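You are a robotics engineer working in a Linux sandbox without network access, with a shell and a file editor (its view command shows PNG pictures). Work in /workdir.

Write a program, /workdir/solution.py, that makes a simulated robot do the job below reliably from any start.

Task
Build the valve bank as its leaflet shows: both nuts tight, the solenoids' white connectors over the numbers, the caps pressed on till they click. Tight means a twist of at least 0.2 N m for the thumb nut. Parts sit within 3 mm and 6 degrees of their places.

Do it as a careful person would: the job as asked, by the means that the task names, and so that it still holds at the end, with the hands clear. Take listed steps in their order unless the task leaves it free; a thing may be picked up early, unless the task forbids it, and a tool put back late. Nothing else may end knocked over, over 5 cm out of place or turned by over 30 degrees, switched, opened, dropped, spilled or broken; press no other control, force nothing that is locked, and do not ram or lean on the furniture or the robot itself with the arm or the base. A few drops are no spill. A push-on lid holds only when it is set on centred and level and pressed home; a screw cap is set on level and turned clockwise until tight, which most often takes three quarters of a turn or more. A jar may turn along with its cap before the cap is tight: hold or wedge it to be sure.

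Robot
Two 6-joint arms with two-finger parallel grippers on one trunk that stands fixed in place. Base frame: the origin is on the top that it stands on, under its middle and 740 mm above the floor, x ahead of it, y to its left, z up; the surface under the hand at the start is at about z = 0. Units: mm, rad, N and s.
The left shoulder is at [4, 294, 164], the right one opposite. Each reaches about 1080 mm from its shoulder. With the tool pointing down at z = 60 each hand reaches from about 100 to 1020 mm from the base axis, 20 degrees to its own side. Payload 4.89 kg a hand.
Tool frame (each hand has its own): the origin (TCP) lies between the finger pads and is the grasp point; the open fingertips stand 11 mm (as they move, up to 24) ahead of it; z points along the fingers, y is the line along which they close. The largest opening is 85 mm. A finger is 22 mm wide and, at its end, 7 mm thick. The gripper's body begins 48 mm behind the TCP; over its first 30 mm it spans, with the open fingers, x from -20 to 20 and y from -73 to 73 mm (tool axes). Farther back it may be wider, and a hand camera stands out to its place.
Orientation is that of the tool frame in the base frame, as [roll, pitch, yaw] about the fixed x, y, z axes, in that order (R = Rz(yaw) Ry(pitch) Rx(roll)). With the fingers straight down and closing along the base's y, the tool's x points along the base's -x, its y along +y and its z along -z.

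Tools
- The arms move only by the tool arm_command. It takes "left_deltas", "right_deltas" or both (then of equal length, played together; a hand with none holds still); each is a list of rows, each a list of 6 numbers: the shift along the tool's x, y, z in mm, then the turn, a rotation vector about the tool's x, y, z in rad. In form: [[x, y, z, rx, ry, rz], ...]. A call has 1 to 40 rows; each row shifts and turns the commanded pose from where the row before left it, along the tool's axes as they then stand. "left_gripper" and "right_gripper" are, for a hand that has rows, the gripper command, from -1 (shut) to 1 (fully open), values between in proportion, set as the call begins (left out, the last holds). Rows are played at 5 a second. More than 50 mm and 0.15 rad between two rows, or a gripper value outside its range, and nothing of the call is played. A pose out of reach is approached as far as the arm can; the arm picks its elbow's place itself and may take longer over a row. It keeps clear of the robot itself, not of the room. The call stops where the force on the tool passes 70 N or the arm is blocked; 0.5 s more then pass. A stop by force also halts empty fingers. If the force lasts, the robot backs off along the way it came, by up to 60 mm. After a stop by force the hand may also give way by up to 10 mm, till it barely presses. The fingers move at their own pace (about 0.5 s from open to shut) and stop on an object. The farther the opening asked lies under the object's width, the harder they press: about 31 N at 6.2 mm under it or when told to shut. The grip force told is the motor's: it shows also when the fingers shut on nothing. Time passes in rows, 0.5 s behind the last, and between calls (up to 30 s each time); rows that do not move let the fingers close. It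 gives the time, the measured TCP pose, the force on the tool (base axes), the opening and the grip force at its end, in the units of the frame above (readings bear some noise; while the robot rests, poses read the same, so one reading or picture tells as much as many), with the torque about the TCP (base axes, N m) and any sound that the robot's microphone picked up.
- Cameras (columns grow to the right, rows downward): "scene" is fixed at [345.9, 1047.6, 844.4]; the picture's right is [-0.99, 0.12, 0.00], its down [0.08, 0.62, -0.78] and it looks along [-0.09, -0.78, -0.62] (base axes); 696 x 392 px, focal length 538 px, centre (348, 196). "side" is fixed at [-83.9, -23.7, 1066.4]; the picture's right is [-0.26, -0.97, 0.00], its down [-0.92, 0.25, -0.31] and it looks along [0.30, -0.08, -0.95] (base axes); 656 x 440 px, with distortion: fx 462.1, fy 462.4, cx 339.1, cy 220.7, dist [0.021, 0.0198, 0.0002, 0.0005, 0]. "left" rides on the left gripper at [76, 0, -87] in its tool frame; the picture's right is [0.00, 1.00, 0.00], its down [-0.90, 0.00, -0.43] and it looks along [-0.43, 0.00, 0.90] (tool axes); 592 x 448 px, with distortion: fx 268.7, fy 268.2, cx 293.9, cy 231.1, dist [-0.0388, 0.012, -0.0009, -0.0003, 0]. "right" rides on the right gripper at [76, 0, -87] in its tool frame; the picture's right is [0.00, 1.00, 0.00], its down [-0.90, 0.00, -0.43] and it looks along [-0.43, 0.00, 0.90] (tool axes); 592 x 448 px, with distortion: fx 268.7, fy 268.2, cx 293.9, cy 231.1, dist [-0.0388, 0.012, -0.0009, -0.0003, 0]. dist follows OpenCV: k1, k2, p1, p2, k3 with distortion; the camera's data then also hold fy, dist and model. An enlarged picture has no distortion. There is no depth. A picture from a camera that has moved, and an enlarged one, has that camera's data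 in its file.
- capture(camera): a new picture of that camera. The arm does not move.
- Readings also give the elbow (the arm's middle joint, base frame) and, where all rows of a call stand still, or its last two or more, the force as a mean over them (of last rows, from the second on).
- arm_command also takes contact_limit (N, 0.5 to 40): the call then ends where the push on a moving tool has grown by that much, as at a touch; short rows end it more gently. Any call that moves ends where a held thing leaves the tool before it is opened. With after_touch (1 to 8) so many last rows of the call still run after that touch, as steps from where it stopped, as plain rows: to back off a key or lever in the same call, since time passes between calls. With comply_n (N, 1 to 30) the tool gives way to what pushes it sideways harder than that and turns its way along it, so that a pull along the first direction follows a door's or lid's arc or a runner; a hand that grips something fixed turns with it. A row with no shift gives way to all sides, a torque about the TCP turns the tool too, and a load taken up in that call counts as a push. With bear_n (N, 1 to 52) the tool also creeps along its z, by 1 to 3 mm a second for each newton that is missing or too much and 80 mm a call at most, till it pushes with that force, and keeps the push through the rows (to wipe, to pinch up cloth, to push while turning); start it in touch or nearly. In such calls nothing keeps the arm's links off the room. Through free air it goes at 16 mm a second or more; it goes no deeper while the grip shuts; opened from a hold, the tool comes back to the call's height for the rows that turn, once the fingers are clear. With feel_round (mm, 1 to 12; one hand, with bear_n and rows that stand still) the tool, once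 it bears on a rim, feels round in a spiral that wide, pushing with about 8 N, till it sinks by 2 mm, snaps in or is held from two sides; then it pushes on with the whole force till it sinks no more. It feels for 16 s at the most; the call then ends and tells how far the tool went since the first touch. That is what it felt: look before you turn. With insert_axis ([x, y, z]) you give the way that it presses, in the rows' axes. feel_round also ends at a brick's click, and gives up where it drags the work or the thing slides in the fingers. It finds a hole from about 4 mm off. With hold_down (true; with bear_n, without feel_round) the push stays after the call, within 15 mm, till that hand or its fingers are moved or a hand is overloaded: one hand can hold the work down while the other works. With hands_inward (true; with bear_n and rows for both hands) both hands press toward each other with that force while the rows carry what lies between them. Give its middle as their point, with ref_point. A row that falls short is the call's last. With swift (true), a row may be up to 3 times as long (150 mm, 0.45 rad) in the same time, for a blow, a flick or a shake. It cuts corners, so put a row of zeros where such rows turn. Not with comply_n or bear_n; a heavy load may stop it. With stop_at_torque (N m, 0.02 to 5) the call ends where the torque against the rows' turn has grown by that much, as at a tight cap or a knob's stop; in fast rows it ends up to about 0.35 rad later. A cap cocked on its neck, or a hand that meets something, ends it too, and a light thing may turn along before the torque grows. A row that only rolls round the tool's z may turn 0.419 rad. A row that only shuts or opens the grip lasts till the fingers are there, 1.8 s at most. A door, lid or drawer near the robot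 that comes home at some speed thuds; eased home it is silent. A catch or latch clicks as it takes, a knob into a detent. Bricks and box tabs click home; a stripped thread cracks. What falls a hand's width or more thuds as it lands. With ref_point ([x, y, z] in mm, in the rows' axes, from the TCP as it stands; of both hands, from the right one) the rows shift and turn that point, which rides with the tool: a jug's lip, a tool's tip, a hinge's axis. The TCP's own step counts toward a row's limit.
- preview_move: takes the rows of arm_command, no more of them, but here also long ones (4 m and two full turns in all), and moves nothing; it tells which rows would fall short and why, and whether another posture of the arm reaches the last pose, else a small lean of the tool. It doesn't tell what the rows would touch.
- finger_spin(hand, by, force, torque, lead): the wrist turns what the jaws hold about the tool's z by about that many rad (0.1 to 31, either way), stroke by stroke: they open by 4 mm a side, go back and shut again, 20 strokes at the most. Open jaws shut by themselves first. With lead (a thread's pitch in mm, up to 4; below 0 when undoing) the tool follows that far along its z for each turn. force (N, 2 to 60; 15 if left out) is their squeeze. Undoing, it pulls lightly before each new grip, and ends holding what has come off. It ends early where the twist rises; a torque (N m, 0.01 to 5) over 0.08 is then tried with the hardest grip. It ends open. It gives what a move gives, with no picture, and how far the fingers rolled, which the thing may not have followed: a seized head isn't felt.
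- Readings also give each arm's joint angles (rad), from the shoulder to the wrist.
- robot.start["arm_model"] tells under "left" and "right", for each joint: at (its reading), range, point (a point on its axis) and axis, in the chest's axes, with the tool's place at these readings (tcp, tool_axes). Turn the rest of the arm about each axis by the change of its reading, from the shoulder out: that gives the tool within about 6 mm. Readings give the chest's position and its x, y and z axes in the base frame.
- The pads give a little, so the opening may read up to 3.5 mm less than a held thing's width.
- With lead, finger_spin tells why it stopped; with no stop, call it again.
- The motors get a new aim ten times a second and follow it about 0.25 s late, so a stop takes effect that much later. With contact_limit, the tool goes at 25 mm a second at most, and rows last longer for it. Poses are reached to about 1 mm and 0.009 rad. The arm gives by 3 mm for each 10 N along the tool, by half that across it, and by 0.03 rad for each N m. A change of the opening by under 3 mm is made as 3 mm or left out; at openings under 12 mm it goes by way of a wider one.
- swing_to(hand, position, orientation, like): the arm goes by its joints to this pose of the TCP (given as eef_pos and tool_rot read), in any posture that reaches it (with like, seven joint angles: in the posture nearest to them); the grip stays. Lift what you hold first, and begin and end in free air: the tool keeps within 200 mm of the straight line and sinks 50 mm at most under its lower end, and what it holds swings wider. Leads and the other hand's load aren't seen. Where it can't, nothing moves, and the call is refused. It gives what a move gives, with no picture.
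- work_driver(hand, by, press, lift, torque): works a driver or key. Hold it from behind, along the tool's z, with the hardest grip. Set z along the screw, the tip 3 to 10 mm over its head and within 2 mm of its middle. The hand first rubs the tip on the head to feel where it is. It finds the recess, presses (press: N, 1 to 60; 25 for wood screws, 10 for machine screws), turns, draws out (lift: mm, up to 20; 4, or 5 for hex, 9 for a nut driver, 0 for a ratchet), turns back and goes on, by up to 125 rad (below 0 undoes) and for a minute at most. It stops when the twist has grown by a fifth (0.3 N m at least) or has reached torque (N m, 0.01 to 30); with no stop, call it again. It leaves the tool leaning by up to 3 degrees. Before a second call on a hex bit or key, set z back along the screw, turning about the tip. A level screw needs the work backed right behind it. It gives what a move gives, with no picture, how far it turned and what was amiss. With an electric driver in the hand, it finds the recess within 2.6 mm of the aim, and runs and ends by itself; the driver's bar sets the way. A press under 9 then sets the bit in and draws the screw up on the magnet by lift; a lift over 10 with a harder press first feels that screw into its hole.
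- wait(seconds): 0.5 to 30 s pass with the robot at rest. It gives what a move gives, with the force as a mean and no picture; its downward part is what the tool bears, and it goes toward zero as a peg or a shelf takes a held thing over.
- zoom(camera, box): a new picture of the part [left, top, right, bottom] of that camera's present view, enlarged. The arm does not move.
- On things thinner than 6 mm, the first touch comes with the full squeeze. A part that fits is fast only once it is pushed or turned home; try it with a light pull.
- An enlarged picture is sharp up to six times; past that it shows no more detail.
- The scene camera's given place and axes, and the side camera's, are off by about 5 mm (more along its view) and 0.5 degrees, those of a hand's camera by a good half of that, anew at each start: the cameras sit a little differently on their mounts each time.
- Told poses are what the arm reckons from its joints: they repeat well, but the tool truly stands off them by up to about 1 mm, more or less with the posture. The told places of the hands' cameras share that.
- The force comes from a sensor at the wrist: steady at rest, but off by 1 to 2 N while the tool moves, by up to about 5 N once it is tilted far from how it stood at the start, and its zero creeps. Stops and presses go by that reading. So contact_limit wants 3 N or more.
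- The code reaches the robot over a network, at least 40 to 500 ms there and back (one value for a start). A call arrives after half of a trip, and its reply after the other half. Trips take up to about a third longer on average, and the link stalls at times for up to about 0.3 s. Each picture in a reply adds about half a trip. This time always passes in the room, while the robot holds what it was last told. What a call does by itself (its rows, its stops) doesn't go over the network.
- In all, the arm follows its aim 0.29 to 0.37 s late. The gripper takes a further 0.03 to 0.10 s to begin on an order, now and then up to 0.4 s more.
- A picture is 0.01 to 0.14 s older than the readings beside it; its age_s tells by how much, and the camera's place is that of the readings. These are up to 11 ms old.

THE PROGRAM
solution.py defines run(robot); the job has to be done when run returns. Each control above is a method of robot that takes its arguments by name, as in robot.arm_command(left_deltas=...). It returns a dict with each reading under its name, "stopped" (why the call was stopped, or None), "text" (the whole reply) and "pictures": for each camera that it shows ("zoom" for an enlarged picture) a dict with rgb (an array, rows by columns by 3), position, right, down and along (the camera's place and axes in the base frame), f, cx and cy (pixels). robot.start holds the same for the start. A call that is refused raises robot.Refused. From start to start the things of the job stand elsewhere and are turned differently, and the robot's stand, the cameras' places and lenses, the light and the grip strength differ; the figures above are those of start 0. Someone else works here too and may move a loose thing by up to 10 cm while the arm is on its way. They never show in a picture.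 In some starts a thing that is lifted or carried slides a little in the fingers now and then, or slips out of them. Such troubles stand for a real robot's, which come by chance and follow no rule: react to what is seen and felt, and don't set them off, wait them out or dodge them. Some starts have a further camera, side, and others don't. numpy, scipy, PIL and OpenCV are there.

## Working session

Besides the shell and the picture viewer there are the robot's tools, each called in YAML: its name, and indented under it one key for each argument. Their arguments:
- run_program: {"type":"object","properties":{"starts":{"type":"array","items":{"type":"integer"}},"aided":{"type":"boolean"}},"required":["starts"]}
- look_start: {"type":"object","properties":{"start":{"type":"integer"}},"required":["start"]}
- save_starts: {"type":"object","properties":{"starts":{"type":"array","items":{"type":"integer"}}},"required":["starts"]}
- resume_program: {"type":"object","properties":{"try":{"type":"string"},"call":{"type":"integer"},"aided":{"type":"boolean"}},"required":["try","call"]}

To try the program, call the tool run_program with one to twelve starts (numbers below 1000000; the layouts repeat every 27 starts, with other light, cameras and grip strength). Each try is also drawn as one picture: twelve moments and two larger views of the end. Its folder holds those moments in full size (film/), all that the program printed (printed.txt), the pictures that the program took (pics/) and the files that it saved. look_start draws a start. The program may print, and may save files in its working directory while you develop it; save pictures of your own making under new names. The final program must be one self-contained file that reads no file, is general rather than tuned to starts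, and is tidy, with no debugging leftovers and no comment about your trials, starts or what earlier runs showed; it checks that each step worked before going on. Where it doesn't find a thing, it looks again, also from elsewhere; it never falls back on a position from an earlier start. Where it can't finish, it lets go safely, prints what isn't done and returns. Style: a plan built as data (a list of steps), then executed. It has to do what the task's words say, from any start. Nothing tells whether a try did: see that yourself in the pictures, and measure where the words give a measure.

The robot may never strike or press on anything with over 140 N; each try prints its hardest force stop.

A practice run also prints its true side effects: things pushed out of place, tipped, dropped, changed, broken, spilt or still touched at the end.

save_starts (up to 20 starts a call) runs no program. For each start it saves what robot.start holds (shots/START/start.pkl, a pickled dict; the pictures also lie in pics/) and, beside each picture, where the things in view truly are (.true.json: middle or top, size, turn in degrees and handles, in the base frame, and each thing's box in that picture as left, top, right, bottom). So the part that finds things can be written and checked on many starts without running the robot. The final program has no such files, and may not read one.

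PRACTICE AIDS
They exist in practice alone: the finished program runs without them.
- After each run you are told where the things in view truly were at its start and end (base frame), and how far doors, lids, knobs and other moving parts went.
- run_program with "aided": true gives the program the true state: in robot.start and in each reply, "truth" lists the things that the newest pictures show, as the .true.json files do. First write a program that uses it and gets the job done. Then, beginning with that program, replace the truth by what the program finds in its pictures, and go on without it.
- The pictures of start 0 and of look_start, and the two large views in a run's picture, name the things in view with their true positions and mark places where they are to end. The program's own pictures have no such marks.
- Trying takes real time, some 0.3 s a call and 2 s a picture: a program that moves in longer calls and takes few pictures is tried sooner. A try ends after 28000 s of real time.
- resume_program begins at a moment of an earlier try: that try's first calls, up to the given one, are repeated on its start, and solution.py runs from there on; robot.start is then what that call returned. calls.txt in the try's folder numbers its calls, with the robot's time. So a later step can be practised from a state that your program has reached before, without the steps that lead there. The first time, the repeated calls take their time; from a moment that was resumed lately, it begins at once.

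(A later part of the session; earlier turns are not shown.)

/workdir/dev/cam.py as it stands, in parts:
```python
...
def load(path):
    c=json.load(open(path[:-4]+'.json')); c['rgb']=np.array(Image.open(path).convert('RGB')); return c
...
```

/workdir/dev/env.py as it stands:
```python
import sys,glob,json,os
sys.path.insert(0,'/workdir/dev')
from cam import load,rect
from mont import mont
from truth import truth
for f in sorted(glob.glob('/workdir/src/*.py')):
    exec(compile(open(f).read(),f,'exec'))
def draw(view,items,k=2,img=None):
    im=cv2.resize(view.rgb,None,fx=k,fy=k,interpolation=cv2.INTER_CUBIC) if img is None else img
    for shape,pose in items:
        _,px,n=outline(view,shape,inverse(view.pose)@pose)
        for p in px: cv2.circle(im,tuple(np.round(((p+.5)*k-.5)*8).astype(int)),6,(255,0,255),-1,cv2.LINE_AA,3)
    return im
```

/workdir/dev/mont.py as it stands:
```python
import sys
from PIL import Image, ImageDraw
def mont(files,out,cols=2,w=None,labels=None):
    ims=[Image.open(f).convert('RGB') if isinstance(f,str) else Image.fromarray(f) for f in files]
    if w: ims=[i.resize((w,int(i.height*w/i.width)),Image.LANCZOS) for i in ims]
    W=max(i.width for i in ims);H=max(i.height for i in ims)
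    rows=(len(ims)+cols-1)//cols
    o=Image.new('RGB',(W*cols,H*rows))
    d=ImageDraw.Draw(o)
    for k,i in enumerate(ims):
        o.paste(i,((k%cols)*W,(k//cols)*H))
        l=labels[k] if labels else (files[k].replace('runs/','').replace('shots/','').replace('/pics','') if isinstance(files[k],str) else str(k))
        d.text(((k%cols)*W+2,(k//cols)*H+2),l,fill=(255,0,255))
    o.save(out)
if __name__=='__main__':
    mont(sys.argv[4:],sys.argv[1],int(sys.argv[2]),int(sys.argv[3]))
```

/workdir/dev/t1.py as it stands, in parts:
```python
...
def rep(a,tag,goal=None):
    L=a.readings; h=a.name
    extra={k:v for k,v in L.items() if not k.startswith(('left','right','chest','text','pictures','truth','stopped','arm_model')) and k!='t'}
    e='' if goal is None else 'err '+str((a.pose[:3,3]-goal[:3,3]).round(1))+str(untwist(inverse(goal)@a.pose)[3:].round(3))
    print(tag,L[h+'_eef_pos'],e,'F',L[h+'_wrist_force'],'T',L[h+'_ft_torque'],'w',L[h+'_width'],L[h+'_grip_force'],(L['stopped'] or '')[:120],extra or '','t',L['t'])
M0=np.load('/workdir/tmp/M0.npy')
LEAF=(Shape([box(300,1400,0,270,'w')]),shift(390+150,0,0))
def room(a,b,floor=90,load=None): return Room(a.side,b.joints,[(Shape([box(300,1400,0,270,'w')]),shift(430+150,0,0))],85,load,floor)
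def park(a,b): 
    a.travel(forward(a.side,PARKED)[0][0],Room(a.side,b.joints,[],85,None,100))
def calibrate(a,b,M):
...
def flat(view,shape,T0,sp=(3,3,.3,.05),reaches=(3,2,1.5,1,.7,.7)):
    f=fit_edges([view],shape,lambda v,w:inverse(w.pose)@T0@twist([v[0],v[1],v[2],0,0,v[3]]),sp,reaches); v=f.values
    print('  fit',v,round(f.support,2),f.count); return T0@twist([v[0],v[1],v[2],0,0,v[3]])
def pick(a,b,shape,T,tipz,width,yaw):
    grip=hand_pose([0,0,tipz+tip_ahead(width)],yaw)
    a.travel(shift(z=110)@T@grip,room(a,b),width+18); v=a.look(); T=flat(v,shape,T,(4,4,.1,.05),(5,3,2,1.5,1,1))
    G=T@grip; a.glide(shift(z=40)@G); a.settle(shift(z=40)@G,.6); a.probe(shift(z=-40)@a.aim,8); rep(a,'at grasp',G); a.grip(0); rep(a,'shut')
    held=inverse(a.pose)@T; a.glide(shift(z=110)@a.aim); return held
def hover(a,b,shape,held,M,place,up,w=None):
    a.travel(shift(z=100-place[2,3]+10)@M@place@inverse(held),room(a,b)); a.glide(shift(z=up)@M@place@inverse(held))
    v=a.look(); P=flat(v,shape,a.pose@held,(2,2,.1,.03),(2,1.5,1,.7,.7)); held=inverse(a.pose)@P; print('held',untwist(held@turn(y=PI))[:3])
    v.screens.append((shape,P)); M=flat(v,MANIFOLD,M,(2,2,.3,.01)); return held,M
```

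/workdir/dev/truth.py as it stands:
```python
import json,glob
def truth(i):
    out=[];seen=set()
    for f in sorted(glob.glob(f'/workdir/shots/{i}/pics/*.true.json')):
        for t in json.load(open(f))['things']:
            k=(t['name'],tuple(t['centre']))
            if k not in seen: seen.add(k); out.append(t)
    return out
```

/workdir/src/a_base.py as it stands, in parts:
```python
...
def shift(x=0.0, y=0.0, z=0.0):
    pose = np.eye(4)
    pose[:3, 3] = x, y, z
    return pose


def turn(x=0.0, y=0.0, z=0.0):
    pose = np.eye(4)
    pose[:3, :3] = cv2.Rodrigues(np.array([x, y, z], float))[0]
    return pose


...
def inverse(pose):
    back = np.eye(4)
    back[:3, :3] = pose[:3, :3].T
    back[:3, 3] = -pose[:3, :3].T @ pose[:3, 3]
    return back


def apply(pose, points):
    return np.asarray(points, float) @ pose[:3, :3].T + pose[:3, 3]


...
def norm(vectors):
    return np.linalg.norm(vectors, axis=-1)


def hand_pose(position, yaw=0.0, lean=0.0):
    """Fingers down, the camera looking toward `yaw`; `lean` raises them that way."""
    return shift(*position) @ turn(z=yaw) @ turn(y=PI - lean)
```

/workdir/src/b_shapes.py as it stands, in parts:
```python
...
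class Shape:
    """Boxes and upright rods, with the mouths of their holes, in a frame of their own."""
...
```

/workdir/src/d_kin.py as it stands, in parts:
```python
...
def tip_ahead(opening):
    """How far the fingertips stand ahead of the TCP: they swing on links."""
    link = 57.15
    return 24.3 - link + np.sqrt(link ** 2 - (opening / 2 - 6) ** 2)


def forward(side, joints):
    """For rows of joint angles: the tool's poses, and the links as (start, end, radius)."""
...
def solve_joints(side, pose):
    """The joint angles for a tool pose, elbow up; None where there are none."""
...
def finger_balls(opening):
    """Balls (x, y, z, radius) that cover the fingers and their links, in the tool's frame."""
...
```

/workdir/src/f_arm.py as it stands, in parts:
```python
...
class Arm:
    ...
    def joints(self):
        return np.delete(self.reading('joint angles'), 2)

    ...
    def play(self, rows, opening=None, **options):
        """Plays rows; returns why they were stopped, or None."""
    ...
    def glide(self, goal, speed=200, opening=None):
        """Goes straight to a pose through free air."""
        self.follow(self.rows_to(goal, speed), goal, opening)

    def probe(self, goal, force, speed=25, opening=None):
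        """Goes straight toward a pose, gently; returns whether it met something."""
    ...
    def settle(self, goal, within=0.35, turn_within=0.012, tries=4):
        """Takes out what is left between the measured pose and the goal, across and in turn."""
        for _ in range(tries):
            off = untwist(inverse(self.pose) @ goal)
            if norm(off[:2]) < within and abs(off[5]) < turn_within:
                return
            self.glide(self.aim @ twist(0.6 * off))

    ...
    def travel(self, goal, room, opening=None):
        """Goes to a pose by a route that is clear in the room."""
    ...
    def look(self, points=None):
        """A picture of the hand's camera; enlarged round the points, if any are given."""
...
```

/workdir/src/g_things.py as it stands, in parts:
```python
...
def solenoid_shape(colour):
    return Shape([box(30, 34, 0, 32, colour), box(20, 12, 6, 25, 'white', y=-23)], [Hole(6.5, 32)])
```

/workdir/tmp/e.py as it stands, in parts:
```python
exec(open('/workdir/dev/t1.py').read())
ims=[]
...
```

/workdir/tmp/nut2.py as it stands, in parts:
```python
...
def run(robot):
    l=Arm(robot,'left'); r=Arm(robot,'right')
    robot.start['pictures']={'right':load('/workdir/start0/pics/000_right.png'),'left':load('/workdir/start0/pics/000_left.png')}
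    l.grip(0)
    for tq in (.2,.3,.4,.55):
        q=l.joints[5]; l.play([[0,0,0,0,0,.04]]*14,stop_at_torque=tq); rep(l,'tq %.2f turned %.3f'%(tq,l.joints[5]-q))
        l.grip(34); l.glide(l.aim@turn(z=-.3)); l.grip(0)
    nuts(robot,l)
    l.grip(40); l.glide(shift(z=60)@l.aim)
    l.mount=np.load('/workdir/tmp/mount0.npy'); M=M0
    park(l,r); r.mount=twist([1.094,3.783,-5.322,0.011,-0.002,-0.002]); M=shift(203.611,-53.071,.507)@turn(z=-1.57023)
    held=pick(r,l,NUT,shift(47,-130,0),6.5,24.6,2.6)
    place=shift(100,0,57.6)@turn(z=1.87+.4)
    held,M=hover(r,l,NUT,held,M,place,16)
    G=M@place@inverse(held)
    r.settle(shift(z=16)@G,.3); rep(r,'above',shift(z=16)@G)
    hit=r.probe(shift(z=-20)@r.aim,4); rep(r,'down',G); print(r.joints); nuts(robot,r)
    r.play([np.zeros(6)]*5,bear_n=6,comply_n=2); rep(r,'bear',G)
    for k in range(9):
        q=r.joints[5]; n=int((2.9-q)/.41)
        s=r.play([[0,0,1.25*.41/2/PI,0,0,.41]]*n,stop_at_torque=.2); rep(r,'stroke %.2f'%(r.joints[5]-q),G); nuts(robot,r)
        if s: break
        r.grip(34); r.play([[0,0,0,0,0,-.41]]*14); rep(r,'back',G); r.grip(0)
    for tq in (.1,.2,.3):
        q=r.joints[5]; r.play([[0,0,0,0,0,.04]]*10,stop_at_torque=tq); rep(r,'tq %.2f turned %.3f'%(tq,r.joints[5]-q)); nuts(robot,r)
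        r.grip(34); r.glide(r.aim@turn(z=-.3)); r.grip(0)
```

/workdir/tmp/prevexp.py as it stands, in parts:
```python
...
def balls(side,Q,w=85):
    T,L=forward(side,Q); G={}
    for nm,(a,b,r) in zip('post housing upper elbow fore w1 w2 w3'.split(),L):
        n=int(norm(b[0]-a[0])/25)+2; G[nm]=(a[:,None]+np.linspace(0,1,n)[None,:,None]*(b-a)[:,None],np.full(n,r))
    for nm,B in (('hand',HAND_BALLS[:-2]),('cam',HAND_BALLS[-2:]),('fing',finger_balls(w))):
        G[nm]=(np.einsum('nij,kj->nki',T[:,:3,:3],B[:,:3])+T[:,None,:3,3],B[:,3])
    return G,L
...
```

View /workdir/tmp/a.png

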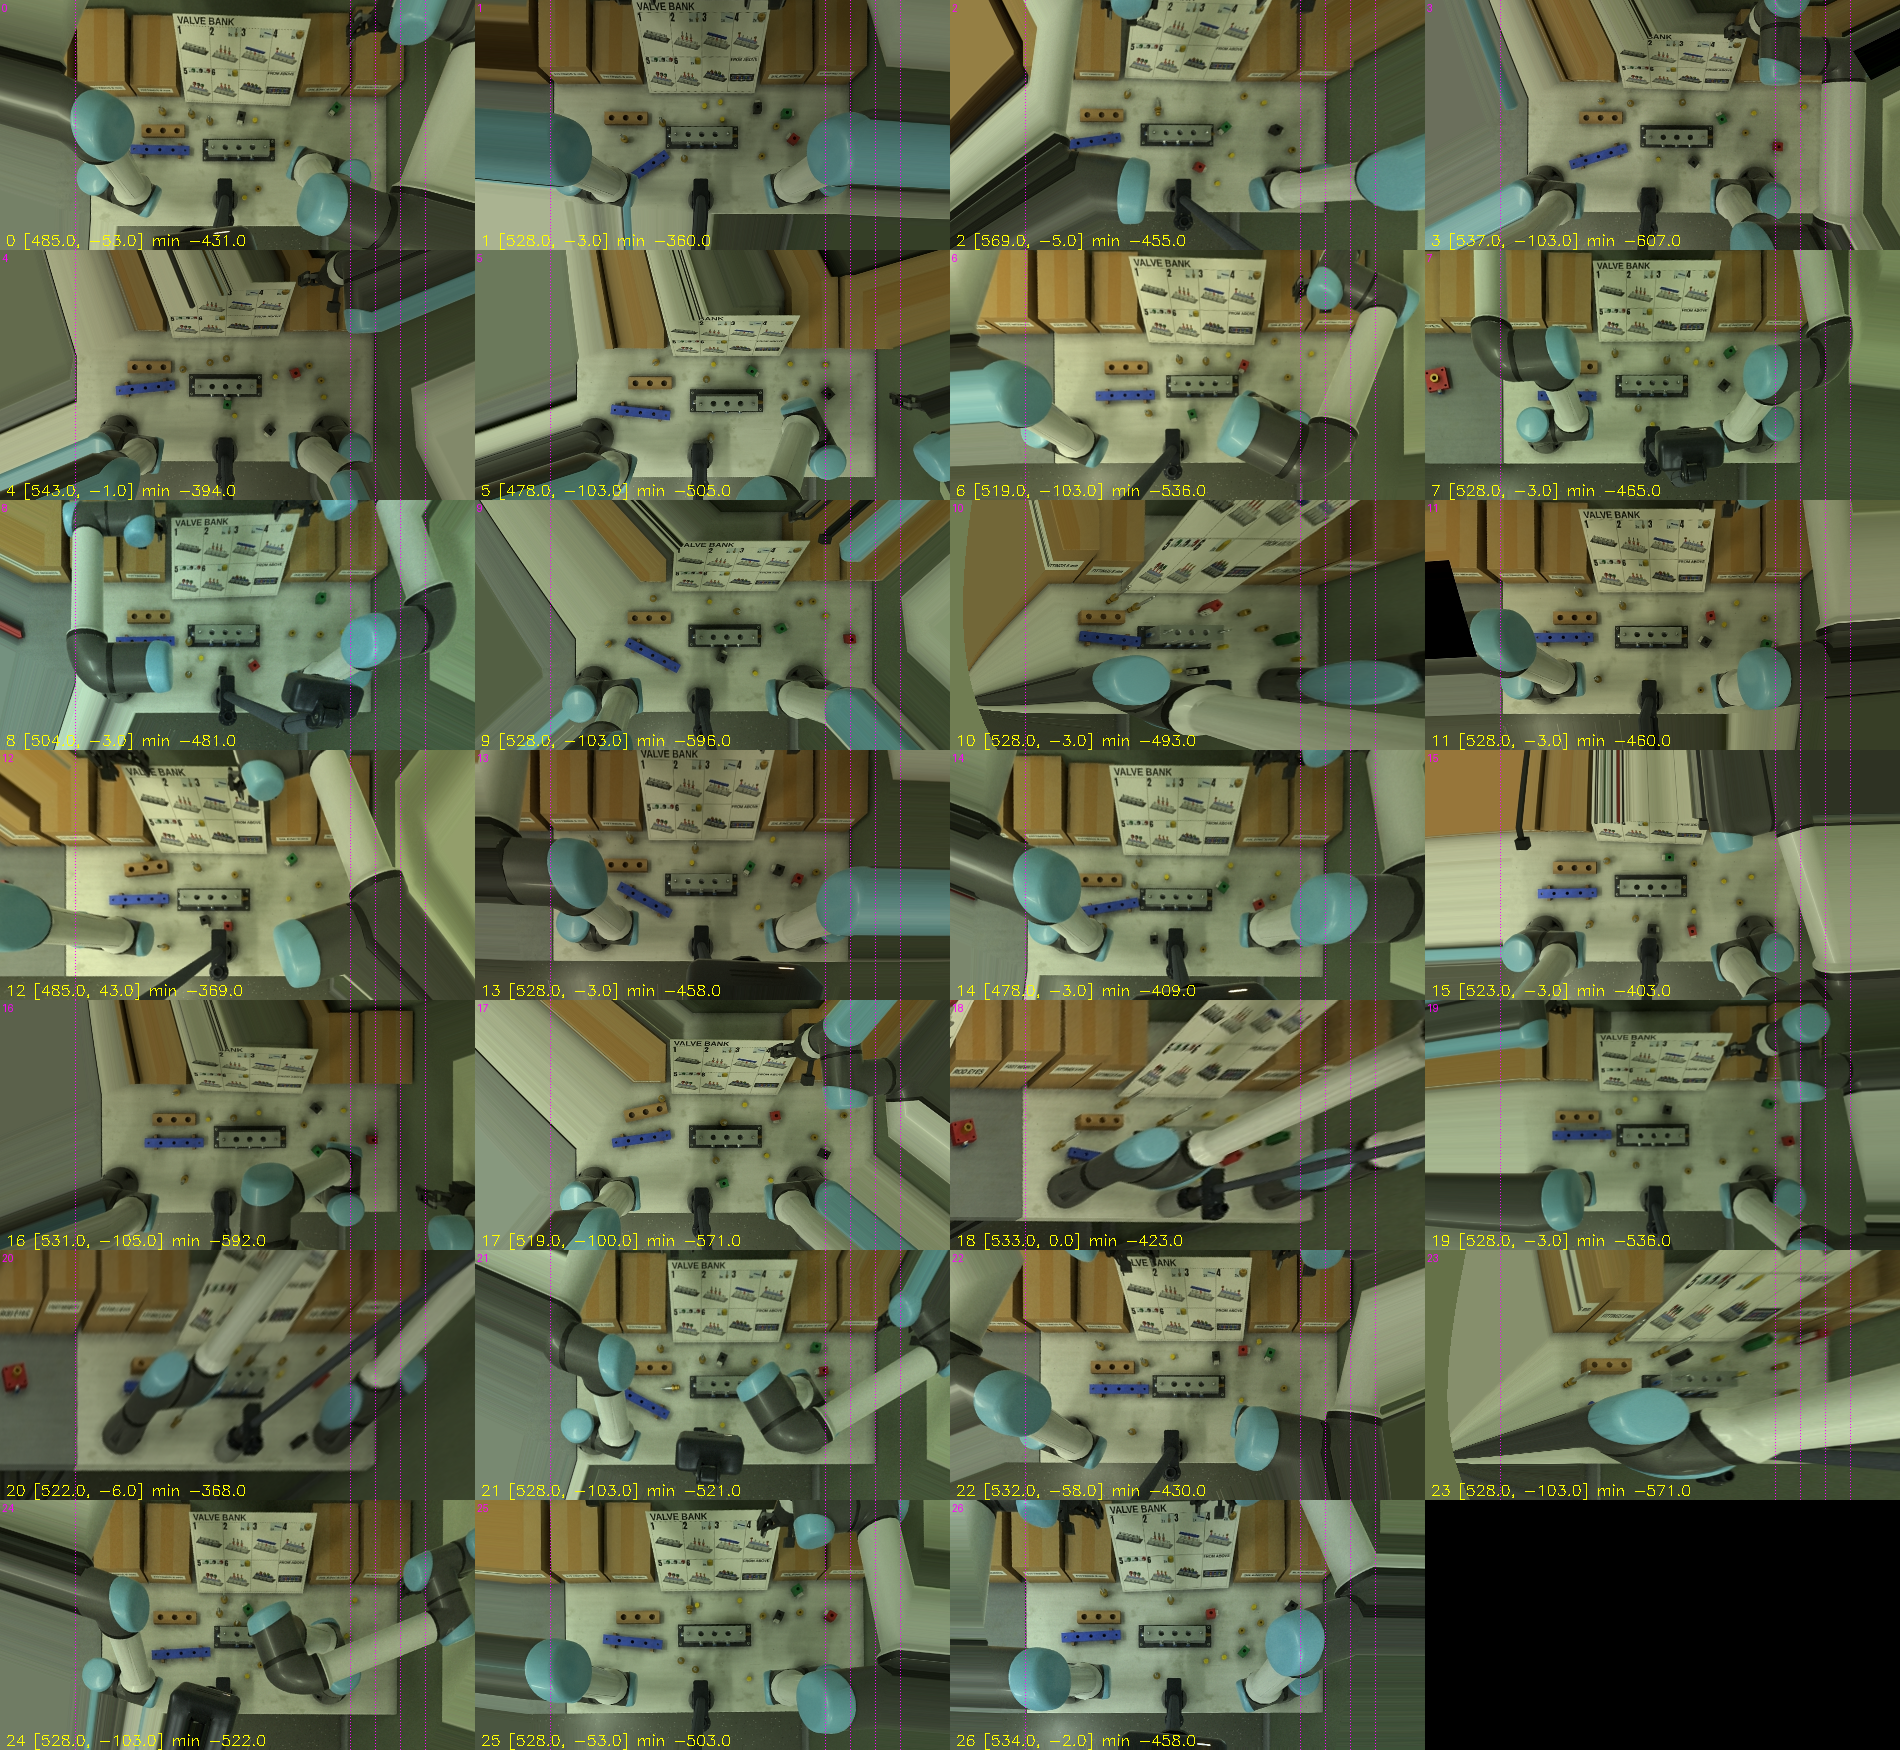

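```bash
cd /workdir
cat > src/e_room.py <<'EOF'


# ---------------------------------------------------------------- clearance and routes

MAST_POLE = (np.array([[0.0, 0.0, 106.0]]), np.array([[-165.0, 0.0, 850.0]]), 20)
MAST_FOOT = Shape([Rod(55, 0, 40, 'black'), Rod(45, 40, 90, 'black'),
                   box(185, 50, 90, 106, 'black', x=-17.5)])
PARKED = np.array([1.75, -0.1, 0.4, 0.3, PI / 2, 0.0])
# The distances (mm) that the robot's controller keeps between its own links.
OWN_MARGINS, OTHER_POST_MARGIN, OTHER_ARM_MARGIN = (42, 30, 42), 18, 45
POLE_MARGINS = {'arm': 24, 'wrist': 10, 'hand': 10, 'fingers': 10, 'load': 10}
WALL_MARGIN = 15


def capsule_gap(points, capsule):
    start, end, radius = capsule
    start, span = start[:, None], (end - start)[:, None]
    share = np.clip(((points - start) * span).sum(-1) / (span * span).sum(-1), 0, 1)
    return norm(points - start - share[..., None] * span) - radius


def capsule_balls(capsules):
    centres, radii = [], []
    for start, end, radius in capsules:
        share = np.linspace(0, 1, int(norm(end[0] - start[0]) / 30) + 2)
        centres.append(start[:, None] + share[None, :, None] * (end - start)[:, None])
        radii.append(np.full(len(share), radius))
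    return np.hstack(centres), np.concatenate(radii)


def riding_balls(poses, balls):
    return balls[:, :3] @ poses[:, :3, :3].transpose(0, 2, 1) + poses[:, None, :3, 3], balls[:, 3]


def arm_capsules(side, joints):
    """An arm at rest as capsules, the last one round its whole hand."""
    poses, links = forward(side, joints)
    tool, along = poses[:, :3, 3], poses[:, :3, 2]
    return links + [(tool - 100 * along, tool - 60 * along, 100)]


def shape_gap(centres, shape, pose):
    """The distance of points from a shape; infinite for those that are far from it."""
    gap = np.full(centres.shape[:-1], np.inf)
    near = norm(centres - apply(pose, shape.middle)) < shape.radius + 120
    if near.any():
        gap[near] = shape.gap(apply(inverse(pose), centres[near]))
    return gap


@dataclass
class Room:
    """What one arm has to keep clear of, with its fingers at `opening` and holding `load`."""
    side: int
    other: np.ndarray
    things: list
    bounds: np.ndarray
    opening: float
    load: np.ndarray = None
    floor: float = 0.0
    finger_margin: float = 1.5
    body_margin: float = 7.0

    def gaps(self, joints):
        """The room (mm) left beyond each margin: a row for each pair that might meet."""
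        poses, links = forward(self.side, joints)
        groups = {'arm': capsule_balls(links[1:5]), 'wrist': capsule_balls(links[5:]),
                  'hand': riding_balls(poses, HAND_BALLS),
                  'fingers': riding_balls(poses, finger_balls(self.opening))}
        if self.load is not None:
            groups['load'] = riding_balls(poses, np.c_[self.load, np.zeros(len(self.load))])
        post, *others = arm_capsules(-self.side, self.other)
        gaps = []
        for name, (centres, radii) in groups.items():
            guards = [(post, OTHER_POST_MARGIN), (MAST_POLE, POLE_MARGINS[name])]
            guards += [(capsule, OTHER_ARM_MARGIN) for capsule in others]
            guards += zip(links, OWN_MARGINS) if name != 'arm' else []
            fine = name in ('fingers', 'load')
            margin = self.finger_margin if fine else self.body_margin
            each = [capsule_gap(centres, capsule) - kept for capsule, kept in guards]
            each += [shape_gap(centres, *thing) - margin
                     for thing in self.things + [(MAST_FOOT, np.eye(4))]]
            for axis in (0, 1):
                each += [centres[..., axis] - self.bounds[0, axis] - WALL_MARGIN,
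                         self.bounds[1, axis] - centres[..., axis] - WALL_MARGIN]
            each.append(centres[..., 2] - (self.floor if fine else margin))
            gaps.append((np.array(each) - radii).min(-1))
        return np.vstack(gaps)

    def rate(self, poses):
        """For each tool pose its least gap; far below zero if it is out of reach."""
        solved = [solve_joints(self.side, pose) for pose in poses]
        reached = np.array([joints is not None for joints in solved])
        rates = np.full(len(solved), -1e3)
        if reached.any():
            rates[reached] = self.gaps([joints for joints in solved if joints is not None]).min(0)
        return rates

    def routes(self, start, goal):
        """Yields clear routes, each a list of joint angles, the plainest first.

        A gap that is too small at an end of the route may stay as small on the way.
        """
        least = np.minimum(self.gaps([start, goal]).min(1, keepdims=True) - 2, 0)

        def is_clear(a, b):
            path = np.linspace(a, b, int(np.abs(b - a).max() / 0.03) + 2)
            return all((self.gaps(part) >= least).all() for part in (path[::6], path))

        def raised(joints, height):
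            return solve_joints(self.side, shift(z=height) @ forward(self.side, joints)[0][0])

        def detours():
            yield []
            for height in (30, 80, 160, 280):
                yield [raised((start + goal) / 2, height)]
                yield [raised(start, height), raised(goal, height)]
            chance = np.random.default_rng(0)
            for attempt in range(400):
                vias = np.linspace(start, goal, 3 + attempt % 2)[1:-1]
                stray = chance.normal(size=vias.shape) * [0.4, 0.4, 0.5, 0, 0, 0.6]
                stray[:, 3] = stray[:, 1] + stray[:, 2]
                yield list(np.clip(vias + stray * min(0.4 + attempt / 60, 1.5), JOINT_LOW, JOINT_HIGH))

        for vias in detours():
            route = [start, *vias, goal]
            if all(via is not None for via in vias) and all(map(is_clear, route, route[1:])):
                yield route
EOF
cat > dev/world.py <<'EOF'
exec(open('/workdir/dev/env.py').read())
np.set_printoptions(suppress=True,precision=2,linewidth=200)
SOL=solenoid_shape('red')
def layout(i):
    T=truth(i)
    for j in (i+27,):
        if j<40: 
            have={(t['name'],tuple(t['centre'])) for t in T}; T+=[t for t in truth(j) if (t['name'],tuple(t['centre'])) not in have]
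    parts=[];fixed=[]
    for t in T:
        c=np.array(t['centre']); P=shift(c[0],c[1],0)@turn(z=np.radians(t['yaw'])); n=t['name']
        if n=='valve cartridge': parts.append(('cartridge',CARTRIDGE,P,t['tilt']))
        elif n=='clamp bar': parts.append(('bar',BAR,P@shift(z=14),0))
        elif n=='thumb nut': parts.append(('nut',NUT,P,0))
        elif n=='solenoid cap': parts.append(('cap',CAP,P,0))
        elif 'solenoid' in n: parts.append((n.split()[0],SOL,P@shift(y=6),0))
        elif 'leaflet' in n: L=c; Lp=P
        elif 'rack' in n: fixed.append((Shape([box(170,48,0,20,'t')]),P))
    fx=469 if L[0]>500 else 419; cy=round((L[1]+3)/50)*50
    fixed.append((Shape([box(420,200,0,328,'w',y=100)]),Lp@shift(y=-96.5)@turn(x=-np.arctan2(193,265))))
    fixed.append((Shape([box(260,1400,0,140,'t')]),shift(fx+130,cy,0)))
    M=shift(fx-215,cy,0)@turn(z=-PI/2)
    return parts,fixed,M,np.array([[-330,cy-600],[L[0]+100,900]])
EOF
cat > tmp/feas.py <<'EOF'
exec(open('/workdir/dev/world.py').read())
G={'cartridge':(29.5,12),'bar':(-1.5,36),'nut':(6.5,24.6),'cap':(4,19),'red':(10,30),'black':(10,30),'green':(10,30)}
for i in range(27):
    parts,fixed,M,B=layout(i); out=[]
    for k,(n,sh,P,tilt) in enumerate(parts):
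        things=fixed+[(MANIFOLD,M)]+[(s,p) for j,(_,s,p,_) in enumerate(parts) if j!=k]
        tz,w=G[n]; yaws=np.arange(24)*PI/12 if n in('cartridge','nut','cap') else ([0,PI] if n=='bar' else [PI/2,-PI/2])
        res={}
        for lean in (0,.35,-.35,.7,-.7):
            for side in (1,-1):
                R=Room(side,PARKED,things,B,w+14)
                ps=[P@shift(z=tz+8+abs(lean)*4)@hand_pose([0,0,0],y,lean)@shift(z=8-tip_ahead(w)) for y in yaws]
                r=np.minimum(R.rate(ps),R.rate([shift(z=100)@p for p in ps]))
                res[abs(lean),side]=res.get((abs(lean),side),0)+(r>0).sum()
            if res[0,1]+res[0,-1]: break
        if not res[0,1]+res[0,-1]: out.append(f'{n}{P[:2,3]} '+str({k:int(v) for k,v in res.items() if v}))
    st=[]
    for x in (-100,100):
        st.append([int((Room(side,PARKED,fixed,B,36).rate([M@hand_pose([x,0,88],y) for y in np.arange(24)*PI/12])>0).sum()) for side in (1,-1)])
    print(i,len(parts),st,out)
EOF
python3 tmp/feas.py
```

```text
0 12 [[23, 23], [23, 23]] ['green[ 365.73 -434.69] {(0.35, 1): 2, (0.7, 1): 2}', 'nut[  47. -130.] {(0.35, 1): 28, (0.35, -1): 18, (0.7, 1): 18, (0.7, -1): 14}', 'cap[ 13. -76.] {(0.35, 1): 1, (0.7, 1): 6}']
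1 12 [[22, 23], [23, 22]] []
2 12 [[22, 23], [23, 22]] ['nut[ 196. -455.] {(0.35, 1): 10, (0.7, 1): 9, (0.7, -1): 7}']
3 14 [[23, 23], [23, 23]] ['red[ 218.99 -501.31] {(0.35, -1): 2, (0.7, -1): 2}', 'red[ 217.99 -501.31] {(0.35, -1): 2, (0.7, -1): 2}']
4 14 [[22, 23], [23, 22]] []
5 12 [[23, 23], [23, 23]] ['cartridge[ 68. -41.] {(0.35, 1): 8, (0.35, -1): 10, (0.7, 1): 14, (0.7, -1): 10}', 'red[ 175.4  -389.15] {(0.35, 1): 1, (0.7, 1): 2, (0.7, -1): 2}', 'black[ 235.06 -500.47] {(0.35, -1): 2, (0.7, -1): 1}']
6 12 [[23, 23], [23, 23]] ['nut[ 427. -389.] {(0.35, 1): 6, (0.35, -1): 8, (0.7, 1): 10, (0.7, -1): 5}']
7 12 [[22, 23], [23, 22]] ['nut[  63. -285.] {(0.35, 1): 11, (0.7, 1): 16, (0.7, -1): 1}', 'cap[100.  -6.] {(0.35, 1): 15, (0.35, -1): 16, (0.7, 1): 6, (0.7, -1): 6}']
8 14 [[22, 23], [23, 22]] ['cartridge[113. 306.] {(0.35, -1): 13, (0.7, 1): 10, (0.7, -1): 22}', 'black[107.98   5.48] {(0.35, 1): 2, (0.35, -1): 2, (0.7, 1): 1, (0.7, -1): 1}', 'cap[ 267. -481.] {(0.35, 1): 10, (0.35, -1): 8, (0.7, 1): 10, (0.7, -1): 6}']
9 13 [[23, 23], [23, 23]] []
10 12 [[22, 23], [23, 22]] ['cartridge[ 63. 291.] {(0.35, -1): 10, (0.7, 1): 12, (0.7, -1): 14}', 'cap[ 169. -493.] {(0.35, 1): 4, (0.7, 1): 5, (0.7, -1): 4}']
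11 12 [[22, 23], [23, 22]] ['cartridge[424. 280.] {(0.35, 1): 15, (0.35, -1): 15, (0.7, 1): 10, (0.7, -1): 15}', 'green[ 221.35 -454.15] {(0.35, 1): 2, (0.7, 1): 2}', 'cap[78. 17.] {(0.35, 1): 4, (0.35, -1): 4, (0.7, 1): 6, (0.7, -1): 6}']
12 13 [[23, 23], [23, 23]] ['red[ 95. -15.] {(0.35, 1): 2, (0.35, -1): 2, (0.7, 1): 1, (0.7, -1): 1}']
13 12 [[22, 23], [23, 22]] ['cartridge[413. 422.] {(0.35, 1): 19, (0.35, -1): 11, (0.7, 1): 8, (0.7, -1): 10}', 'cartridge[426. 278.] {(0.35, 1): 13, (0.35, -1): 13, (0.7, 1): 10, (0.7, -1): 17}', 'nut[ 303. -458.] {(0.35, 1): 17, (0.35, -1): 12, (0.7, 1): 10, (0.7, -1): 9}', 'cap[ 433. -287.] {(0.35, 1): 6, (0.35, -1): 6, (0.7, 1): 10, (0.7, -1): 4}']
14 12 [[23, 23], [23, 23]] ['black[41.01 82.58] {(0.7, 1): 1, (0.7, -1): 1}', 'nut[   4. -112.] {(0.35, 1): 17, (0.7, 1): 18, (0.7, -1): 10}']
15 12 [[22, 23], [23, 22]] ['black[85.21 -8.  ] {}']
16 12 [[23, 23], [23, 23]] ['cartridge[434. 184.] {(0.35, 1): 11, (0.35, -1): 11, (0.7, 1): 15, (0.7, -1): 15}']
17 12 [[23, 23], [23, 23]] ['black[ 184.7  -490.18] {(0.7, -1): 2}']
18 12 [[22, 23], [23, 22]] ['cartridge[224. 469.] {(0.35, 1): 10, (0.35, -1): 13, (0.7, 1): 16, (0.7, -1): 11}']
19 12 [[22, 23], [23, 22]] ['red[ 230.77 -534.35] {}']
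20 12 [[22, 23], [23, 22]] ['black[  22.56 -273.52] {(0.35, 1): 1}']
21 12 [[23, 23], [23, 23]] ['green[ 402.73 -454.04] {(0.35, -1): 2, (0.7, -1): 2}', 'nut[ 170. -500.] {(0.35, 1): 2, (0.7, 1): 6, (0.7, -1): 10}', 'cap[ 413. -347.] {(0.35, 1): 13, (0.35, -1): 16, (0.7, 1): 13, (0.7, -1): 8}', 'cap[ 227. -521.] {(0.35, 1): 6, (0.35, -1): 13, (0.7, 1): 9, (0.7, -1): 12}']
22 11 [[23, 22], [23, 23]] ['cap[ 431. -331.] {(0.35, 1): 7, (0.35, -1): 7, (0.7, 1): 13, (0.7, -1): 8}']
23 12 [[23, 23], [23, 23]] ['cartridge[427. 166.] {(0.35, 1): 15, (0.35, -1): 15, (0.7, 1): 15, (0.7, -1): 15}', 'red[ 436.63 -576.97] {}', 'nut[ 224. -513.] {(0.35, 1): 8, (0.35, -1): 12, (0.7, 1): 10, (0.7, -1): 14}', 'cap[ 434. -502.] {(0.35, -1): 6, (0.7, 1): 6, (0.7, -1): 4}']
24 12 [[23, 23], [23, 23]] ['cartridge[297. -51.] {}', 'nut[ 167. -489.] {(0.35, 1): 2, (0.7, 1): 3, (0.7, -1): 8}', 'cap[ 260. -489.] {(0.35, 1): 11, (0.35, -1): 19, (0.7, 1): 9, (0.7, -1): 16}']
25 12 [[23, 22], [23, 23]] ['green[ 425.14 -376.91] {(0.35, 1): 1, (0.35, -1): 1}']
26 12 [[22, 23], [23, 22]] ['cartridge[419. 275.] {(0.35, 1): 16, (0.35, -1): 15, (0.7, 1): 10, (0.7, -1): 17}']
```

```bash
cd /workdir; python3 - <<'EOF'
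s=open('dev/t1.py').read()
s=s.replace("shift(430+150,0,0))],85,load,floor)","shift(430+150,0,0))],BOUNDS,85,load,floor)").replace("Room(a.side,b.joints,[],85,None,100)","Room(a.side,b.joints,[],BOUNDS,85,None,100)")
s=s.replace("def room(","BOUNDS=np.array([[-330,-640],[650,800.]])\ndef room(")
s+='''
def truths(robot,a,word):
    t=robot.capture(camera=a.name)['truth']
    t=t['things'] if isinstance(t,dict) else t
    print('     ',[(x['centre'],x['yaw'],x['tilt']) for x in t if word in x['name']])
def relay(a,b,shape,T,tipz,width,yaw,lean,xy):
    grip=shift(z=tipz+8+abs(lean)*4)@hand_pose([0,0,0],yaw,lean)@shift(z=8-tip_ahead(width))
    a.travel(T@grip@shift(z=-110),room(a,b),width+16); v=a.look(); T=flat(v,shape,T,(4,4,.1,.05),(5,3,2,1.5,1,1))
    G=T@grip; a.glide(G@shift(z=-40)); a.settle(G@shift(z=-40),.6); a.probe(a.aim@shift(z=40),8); rep(a,'at grasp',G); a.grip(0); rep(a,'shut')
    held=inverse(a.pose)@T; a.glide(a.aim@shift(z=-110)); P=T.copy(); P[:2,3]=xy
    a.travel(shift(z=100)@P@inverse(held),room(a,b)); a.glide(shift(z=12)@P@inverse(held)); a.probe(shift(z=-16)@a.aim,4,15); rep(a,'put',P@inverse(held))
    a.grip(width+16); a.glide(a.aim@shift(z=-110)); return P
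'''
open('dev/t1.py','w').write(s)
EOF
python3 -c "
exec(open('dev/t1.py').read())
R=Room(1,PARKED,[(MANIFOLD,M0)],BOUNDS,41)
for y in np.arange(-3,3,.5): print(y,[R.rate([hand_pose([47,-130,16],y,l)@shift(z=-16-z) for z in (0,50,110)]).min().round() for l in (-.35,.35)],solve_joints(1,hand_pose([204,-153,88],y)))
"
```

```text
-3.0 [np.float64(-35.0), np.float64(7.0)] [ 1.096  0.379  1.815  2.194  1.571 -1.904]
-2.5 [np.float64(6.0), np.float64(7.0)] [ 1.096  0.379  1.815  2.194  1.571 -1.404]
-2.0 [np.float64(7.0), np.float64(-7.0)] [ 1.096  0.379  1.815  2.194  1.571 -0.904]
-1.5 [np.float64(7.0), np.float64(-32.0)] [ 1.096  0.379  1.815  2.194  1.571 -0.404]
-1.0 [np.float64(7.0), np.float64(-47.0)] [1.096 0.379 1.815 2.194 1.571 0.096]
-0.5 [np.float64(7.0), np.float64(-61.0)] [1.096 0.379 1.815 2.194 1.571 0.596]
0.0 [np.float64(7.0), np.float64(-45.0)] [1.096 0.379 1.815 2.194 1.571 1.096]
0.5 [np.float64(7.0), np.float64(-6.0)] [1.096 0.379 1.815 2.194 1.571 1.596]
1.0 [np.float64(7.0), np.float64(7.0)] [1.096 0.379 1.815 2.194 1.571 2.096]
1.5 [np.float64(-4.0), np.float64(7.0)] [1.096 0.379 1.815 2.194 1.571 2.596]
2.0 [np.float64(-39.0), np.float64(7.0)] None
2.5 [np.float64(-63.0), np.float64(7.0)] [ 1.096  0.379  1.815  2.194  1.571 -2.687]
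```

```bash
cd /workdir; cat > solution.py <<'EOF'
exec(open('/workdir/dev/t1.py').read())
def run(robot):
    l=Arm(robot,'left'); r=Arm(robot,'right')
    robot.start['pictures']={'right':load('/workdir/start0/pics/000_right.png'),'left':load('/workdir/start0/pics/000_left.png')}
    l.grip(40); l.glide(shift(z=60)@l.aim)
    l.mount=np.load('/workdir/tmp/mount0.npy'); M=M0
    T=relay(l,r,NUT,shift(47,-130,0),6.5,24.6,-1.5,-.35,(310,60)); truths(robot,l,'nut')
    held=pick(l,r,NUT,T,6.5,24.6,0)
    place=shift(100,0,57.6)@turn(z=PI/2+1.6)
    held,M=hover(l,r,NUT,held,M,place,16)
    G=M@place@inverse(held)
    l.settle(shift(z=16)@G,.3); rep(l,'above',shift(z=16)@G)
    hit=l.probe(shift(z=-20)@l.aim,4); rep(l,'down',G); print(l.joints); truths(robot,l,'nut')
    l.play([np.zeros(6)]*5,bear_n=6,comply_n=2); rep(l,'bear',G)
    for k in range(9):
        q=l.joints[5]; n=int((2.9+q)/.41)
        s=l.play([[0,0,1.25*.41/2/PI,0,0,.41]]*n,stop_at_torque=.2); rep(l,'stroke %.2f'%(l.joints[5]-q),G); truths(robot,l,'nut')
        if s: break
        l.grip(34); l.play([[0,0,0,0,0,-.41]]*int((2.9-l.joints[5])/.41)); rep(l,'back',G); l.grip(0)
    for tq in (.2,.25,.5):
        l.grip(34); l.glide(l.aim@turn(z=.5)) if l.joints[5]>0 else l.glide(l.aim@turn(z=-.5)); l.grip(0)
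        q=l.joints[5]; l.play([[0,0,0,0,0,.06]]*10,stop_at_torque=tq); rep(l,'tq %.2f turned %.3f'%(tq,l.joints[5]-q)); truths(robot,l,'nut')
    l.grip(40); l.glide(shift(z=60)@l.aim)
EOF
```

```text
(no output)
```

resume_program:
  try: "runs/013_start0"
  call: 127
  aided: true

```text
start 0: the program ran to its end; ended at 498 s after 89 calls; force stops 0; side effects: none; picture: runs/017_start0/film.png
truly, at the start (base frame, mm): valve cartridge middle [312.0, 61.0, 39.0], turned -15.0 degrees; valve cartridge middle [350.0, 248.0, 39.0], turned -160.0 degrees; valve cartridge middle [339.0, 133.0, 39.0], turned 61.0 degrees; clamp bar middle [200.0, 259.0, 18.0], turned -91.0 degrees; red solenoid middle [163.0, -322.0, 16.0], turned -3.0 degrees; black solenoid middle [326.0, -61.0, 16.0], turned -104.0 degrees; green solenoid middle [361.0, -431.0, 16.0], turned -128.0 degrees; thumb nut middle [47.0, -130.0, 9.0], turned -53.0 degrees; thumb nut middle [228.0, -246.0, 9.0], turned -14.0 degrees; solenoid cap middle [137.0, -264.0, 8.0], turned 153.0 degrees; solenoid cap middle [322.0, -118.0, 8.0], turned -91.0 degrees; solenoid cap middle [13.0, -76.0, 8.0], turned -72.0 degrees; valve bank leaflet middle [485.0, -53.0, 133.0], turned -92.0 degrees; stock carton middle [549.0, -370.0, 50.0], turned -89.0 degrees; stock carton middle [549.0, -550.0, 65.0], turned -90.0 degrees; stock carton middle [549.0, 264.0, 45.0], turned -91.0 degrees
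truly, at the end (base frame, mm): valve cartridge middle [204.0, -105.0, 61.0], turned -14.0 degrees; valve cartridge middle [204.0, -1.0, 61.0], turned -162.0 degrees; valve cartridge middle [204.0, -53.0, 61.0], turned 61.0 degrees; clamp bar middle [204.0, -54.0, 54.0], turned -90.0 degrees; red solenoid middle [163.0, -322.0, 16.0], turned -3.0 degrees; black solenoid middle [326.0, -61.0, 16.0], turned -104.0 degrees; green solenoid middle [361.0, -431.0, 16.0], turned -128.0 degrees; thumb nut middle [204.0, -153.0, 67.0], turned -3.0 degrees; thumb nut middle [204.0, 47.0, 67.0], turned -58.0 degrees; solenoid cap middle [137.0, -264.0, 8.0], turned 153.0 degrees; solenoid cap middle [322.0, -118.0, 8.0], turned -91.0 degrees; solenoid cap middle [13.0, -76.0, 8.0], turned -72.0 degrees; valve bank leaflet middle [485.0, -53.0, 133.0], turned -92.0 degrees; stock carton middle [549.0, -370.0, 50.0], turned -89.0 degrees; cartridge rack middle [277.0, 247.0, 10.0], turned -90.0 degrees; bar rest middle [200.0, 259.0, 7.0], turned -91.0 degrees
.06, 0.04, -0.02] w 34.0 0.2   t 432.7
stroke -5.33 [204.7, -153.2, 88.3] err [0.3 0.5 0.3][-0.002 -0.004 -0.953] F [0.5, 3.1, 0.3] T [0.11, 0.03, 0.01] w 24.8 31.0   t 437.4
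      [([204.0, -153.0, 70.0], -83.0, 0), ([204.0, 47.0, 67.0], -58.0, 0)]
back [204.7, -154.2, 87.8] err [ 0.3 -0.5 -0.2][ 0.004  0.002 -0.004] F [0.7, -0.2, -0.3] T [0.03, 0.09, 0.0] w 33.7 0.0   t 442.4
stroke -5.33 [205.3, -153.5, 86.4] err [ 0.9  0.2 -1.6][ 0.002 -0.001 -0.952] F [3.1, 2.7, 0.6] T [0.04, 0.05, 0.0] w 25.2 31.2   t 447.1
      [([204.0, -153.0, 69.0], -27.0, 0), ([204.0, 47.0, 67.0], -58.0, 0)]
back [204.8, -153.7, 86.5] err [ 0.4 -0.  -1.5][-0.002 -0.001 -0.002] F [0.2, 0.1, -0.3] T [-0.01, 0.01, -0.01] w 34.0 0.1   t 452.2
stroke -5.33 [205.2, -153.4, 85.4] err [ 0.8  0.3 -2.6][ 0.    -0.005 -0.954] F [0.2, 3.1, 0.1] T [0.01, 0.06, 0.03] w 25.2 31.1   t 456.9
      [([204.0, -153.0, 68.0], 28.0, 0), ([204.0, 47.0, 67.0], -58.0, 0)]
back [204.5, -154.0, 85.5] err [ 0.1 -0.3 -2.5][ 0.002 -0.    -0.002] F [0.5, 0.0, -0.1] T [0.02, 0.06, -0.02] w 34.0 0.1   t 461.9
stroke -5.33 [205.2, -153.5, 84.5] err [ 0.8  0.2 -3.5][ 0.001 -0.002 -0.95 ] F [3.2, 1.9, 0.1] T [0.15, 0.02, 0.07] w 25.2 31.1   t 466.7
      [([204.0, -153.0, 67.0], 82.0, 0), ([204.0, 47.0, 67.0], -58.0, 0)]
back [204.1, -154.1, 84.2] err [-0.3 -0.4 -3.8][ 0.002  0.002 -0.003] F [0.3, -0.5, -0.1] T [0.08, 0.04, 0.0] w 34.0 0.1   t 471.7
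stroke -0.84 [203.4, -153.5, 83.9] err [-1.   0.2 -4.1][-0.003  0.004  0.841] F [0.6, 0.2, 0.2] T [0.1, 0.06, -0.15] w 24.5 30.6 stopped in row 3 (left hand): the torque grew by the amount asked; the commanded pose is now the measured one  t 474.5
      [([204.0, -153.0, 67.0], 30.0, 0), ([204.0, 47.0, 67.0], -58.0, 0)]
tq 0.20 turned -0.167 [203.3, -153.1, 84.0]  F [1.3, 0.7, 0.0] T [0.06, 0.11, -0.17] w 24.5 30.9 stopped in row 4 (left hand): the torque grew by the amount asked; the commanded pose is now the measured one  t 481.0
      [([204.0, -153.0, 67.0], 22.0, 0), ([204.0, 47.0, 67.0], -58.0, 0)]
tq 0.25 turned -0.049 [203.6, -152.6, 83.8]  F [1.4, 0.0, -0.3] T [0.08, 0.03, -0.2] w 24.5 30.3 stopped in row 3 (left hand): the torque grew by the amount asked; the commanded pose is now the measured one  t 486.7
      [([204.0, -153.0, 67.0], 20.0, 0), ([204.0, 47.0, 67.0], -58.0, 0)]
tq 0.50 turned -0.589 [204.4, -152.2, 83.7]  F [4.0, -0.2, -0.3] T [0.03, 0.06, 0.24] w 25.2 30.8   t 494.9
      [([204.0, -153.0, 67.0], -3.0, 0), ([204.0, 47.0, 67.0], -58.0, 0)]
```

```bash
cd /workdir; cut -c1-260 runs/017_start0/printed.txt | head -30
```

```text
  fit [-0.038  0.727 -0.005  0.   ] 0.79 62
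at grasp [47.4, -134.6, 31.1] err [0.1 0.1 0.2][-0.002 -0.002 -0.004] F [0.2, -0.4, 0.0] T [0.03, 0.03, -0.01] w 40.5 0.1   t 368.1
shut [47.4, -134.7, 31.3]  F [-0.1, -0.6, -0.2] T [0.05, -0.01, -0.02] w 25.2 30.8   t 369.3
put [310.4, 54.4, 31.2] err [-0.  -0.2 -0.1][-0.001 -0.     0.002] F [-0.5, -0.4, 0.3] T [0.03, -0.08, -0.04] w 25.2 31.3 stopped in row 6 (left hand): the force on the tool changed by as much as was asked; the commanded pose now lies on the   t 377.1
      [([310.0, 59.0, 9.0], -53.0, 0), ([204.0, 47.0, 67.0], -58.0, 0)]
  fit [-0.246  0.178 -0.007  0.   ] 0.84 93
at grasp [309.6, 59.9, 30.5] err [-0.2 -0.3  0.1][0.002 0.005 0.005] F [0.7, -0.5, 0.0] T [0.06, 0.06, 0.0] w 43.2 0.2   t 387.8
shut [309.5, 59.9, 30.0]  F [0.5, -0.4, 0.2] T [0.07, 0.07, -0.01] w 25.2 30.5   t 389.0
  fit [ 1.991 -0.15  -0.018  0.   ] 0.74 72
held [-2.396  0.171 30.017]
  fit [-0.297 -0.132 -0.166  0.   ] 0.78 153
above [205.0, -154.1, 103.3] err [ 0.6 -0.4 -0.7][-0.001  0.002  0.003] F [0.0, 0.5, -0.3] T [-0.07, -0.01, 0.0] w 25.2 30.9   t 399.7
down [204.4, -154.3, 95.6] err [-0.  -0.6  7.6][-0.002  0.004  0.005] F [0.3, -0.4, 0.4] T [0.05, 0.11, -0.03] w 24.8 30.2 stopped in row 4 (left hand): the force on the tool changed by as much as was asked; the commanded pose now lies on the   t 401.2
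[1.094 0.368 1.81  2.185 1.567 2.693]
      [([204.0, -153.0, 74.0], 44.0, 0), ([204.0, 47.0, 67.0], -58.0, 0)]
bear [204.4, -154.3, 95.6] err [-0.  -0.6  7.6][-0.003  0.004  0.005] F [-0.2, 1.1, 4.9] T [0.05, 0.11, -0.03] w 24.8 31.0   t 403.4
stroke -5.32 [205.4, -153.4, 94.5] err [1.  0.3 6.5][ 0.004  0.004 -0.957] F [2.6, 0.2, 5.0] T [0.16, 0.06, 0.02] w 24.5 30.7   t 407.0
      [([204.0, -153.0, 73.0], 101.0, 0), ([204.0, 47.0, 67.0], -58.0, 0)]
back [204.3, -154.2, 92.4] err [-0.1 -0.5  4.4][ 0.004 -0.    -0.002] F [0.0, -0.3, -0.4] T [0.04, -0.02, -0.02] w 34.0 0.1   t 412.5
stroke -5.33 [204.9, -153.3, 91.5] err [0.5 0.4 3.5][ 0.002 -0.    -0.953] F [-0.1, 3.0, 3.2] T [0.2, -0.03, 0.01] w 24.8 31.1   t 417.2
      [([204.0, -153.0, 72.0], 159.0, 0), ([204.0, 47.0, 67.0], -58.0, 0)]
back [204.6, -153.9, 91.2] err [ 0.2 -0.2  3.2][ 0.     0.001 -0.004] F [0.3, -0.5, -0.6] T [0.07, 0.03, 0.0] w 34.0 0.0   t 422.6
stroke -5.33 [204.5, -153.0, 90.2] err [0.1 0.7 2.2][-0.002 -0.004 -0.952] F [-0.4, 3.9, 3.2] T [0.17, 0.01, 0.01] w 24.8 31.2   t 427.3
      [([204.0, -153.0, 71.0], -140.0, 0), ([204.0, 47.0, 67.0], -58.0, 0)]
back [204.4, -154.0, 88.7] err [-0.  -0.3  0.7][ 0.    -0.002 -0.004] F [0.4, -0.4, -0.2] T [0.06, 0.04, -0.02] w 34.0 0.2   t 432.7
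stroke -5.33 [204.7, -153.2, 88.3] err [0.3 0.5 0.3][-0.002 -0.004 -0.953] F [0.5, 3.1, 0.3] T [0.11, 0.03, 0.01] w 24.8 31.0   t 437.4
      [([204.0, -153.0, 70.0], -83.0, 0), ([204.0, 47.0, 67.0], -58.0, 0)]
back [204.7, -154.2, 87.8] err [ 0.3 -0.5 -0.2][ 0.004  0.002 -0.004] F [0.7, -0.2, -0.3] T [0.03, 0.09, 0.0] w 33.7 0.0   t 442.4
stroke -5.33 [205.3, -153.5, 86.4] err [ 0.9  0.2 -1.6][ 0.002 -0.001 -0.952] F [3.1, 2.7, 0.6] T [0.04, 0.05, 0.0] w 25.2 31.2   t 447.1
      [([204.0, -153.0, 69.0], -27.0, 0), ([204.0, 47.0, 67.0], -58.0, 0)]
```

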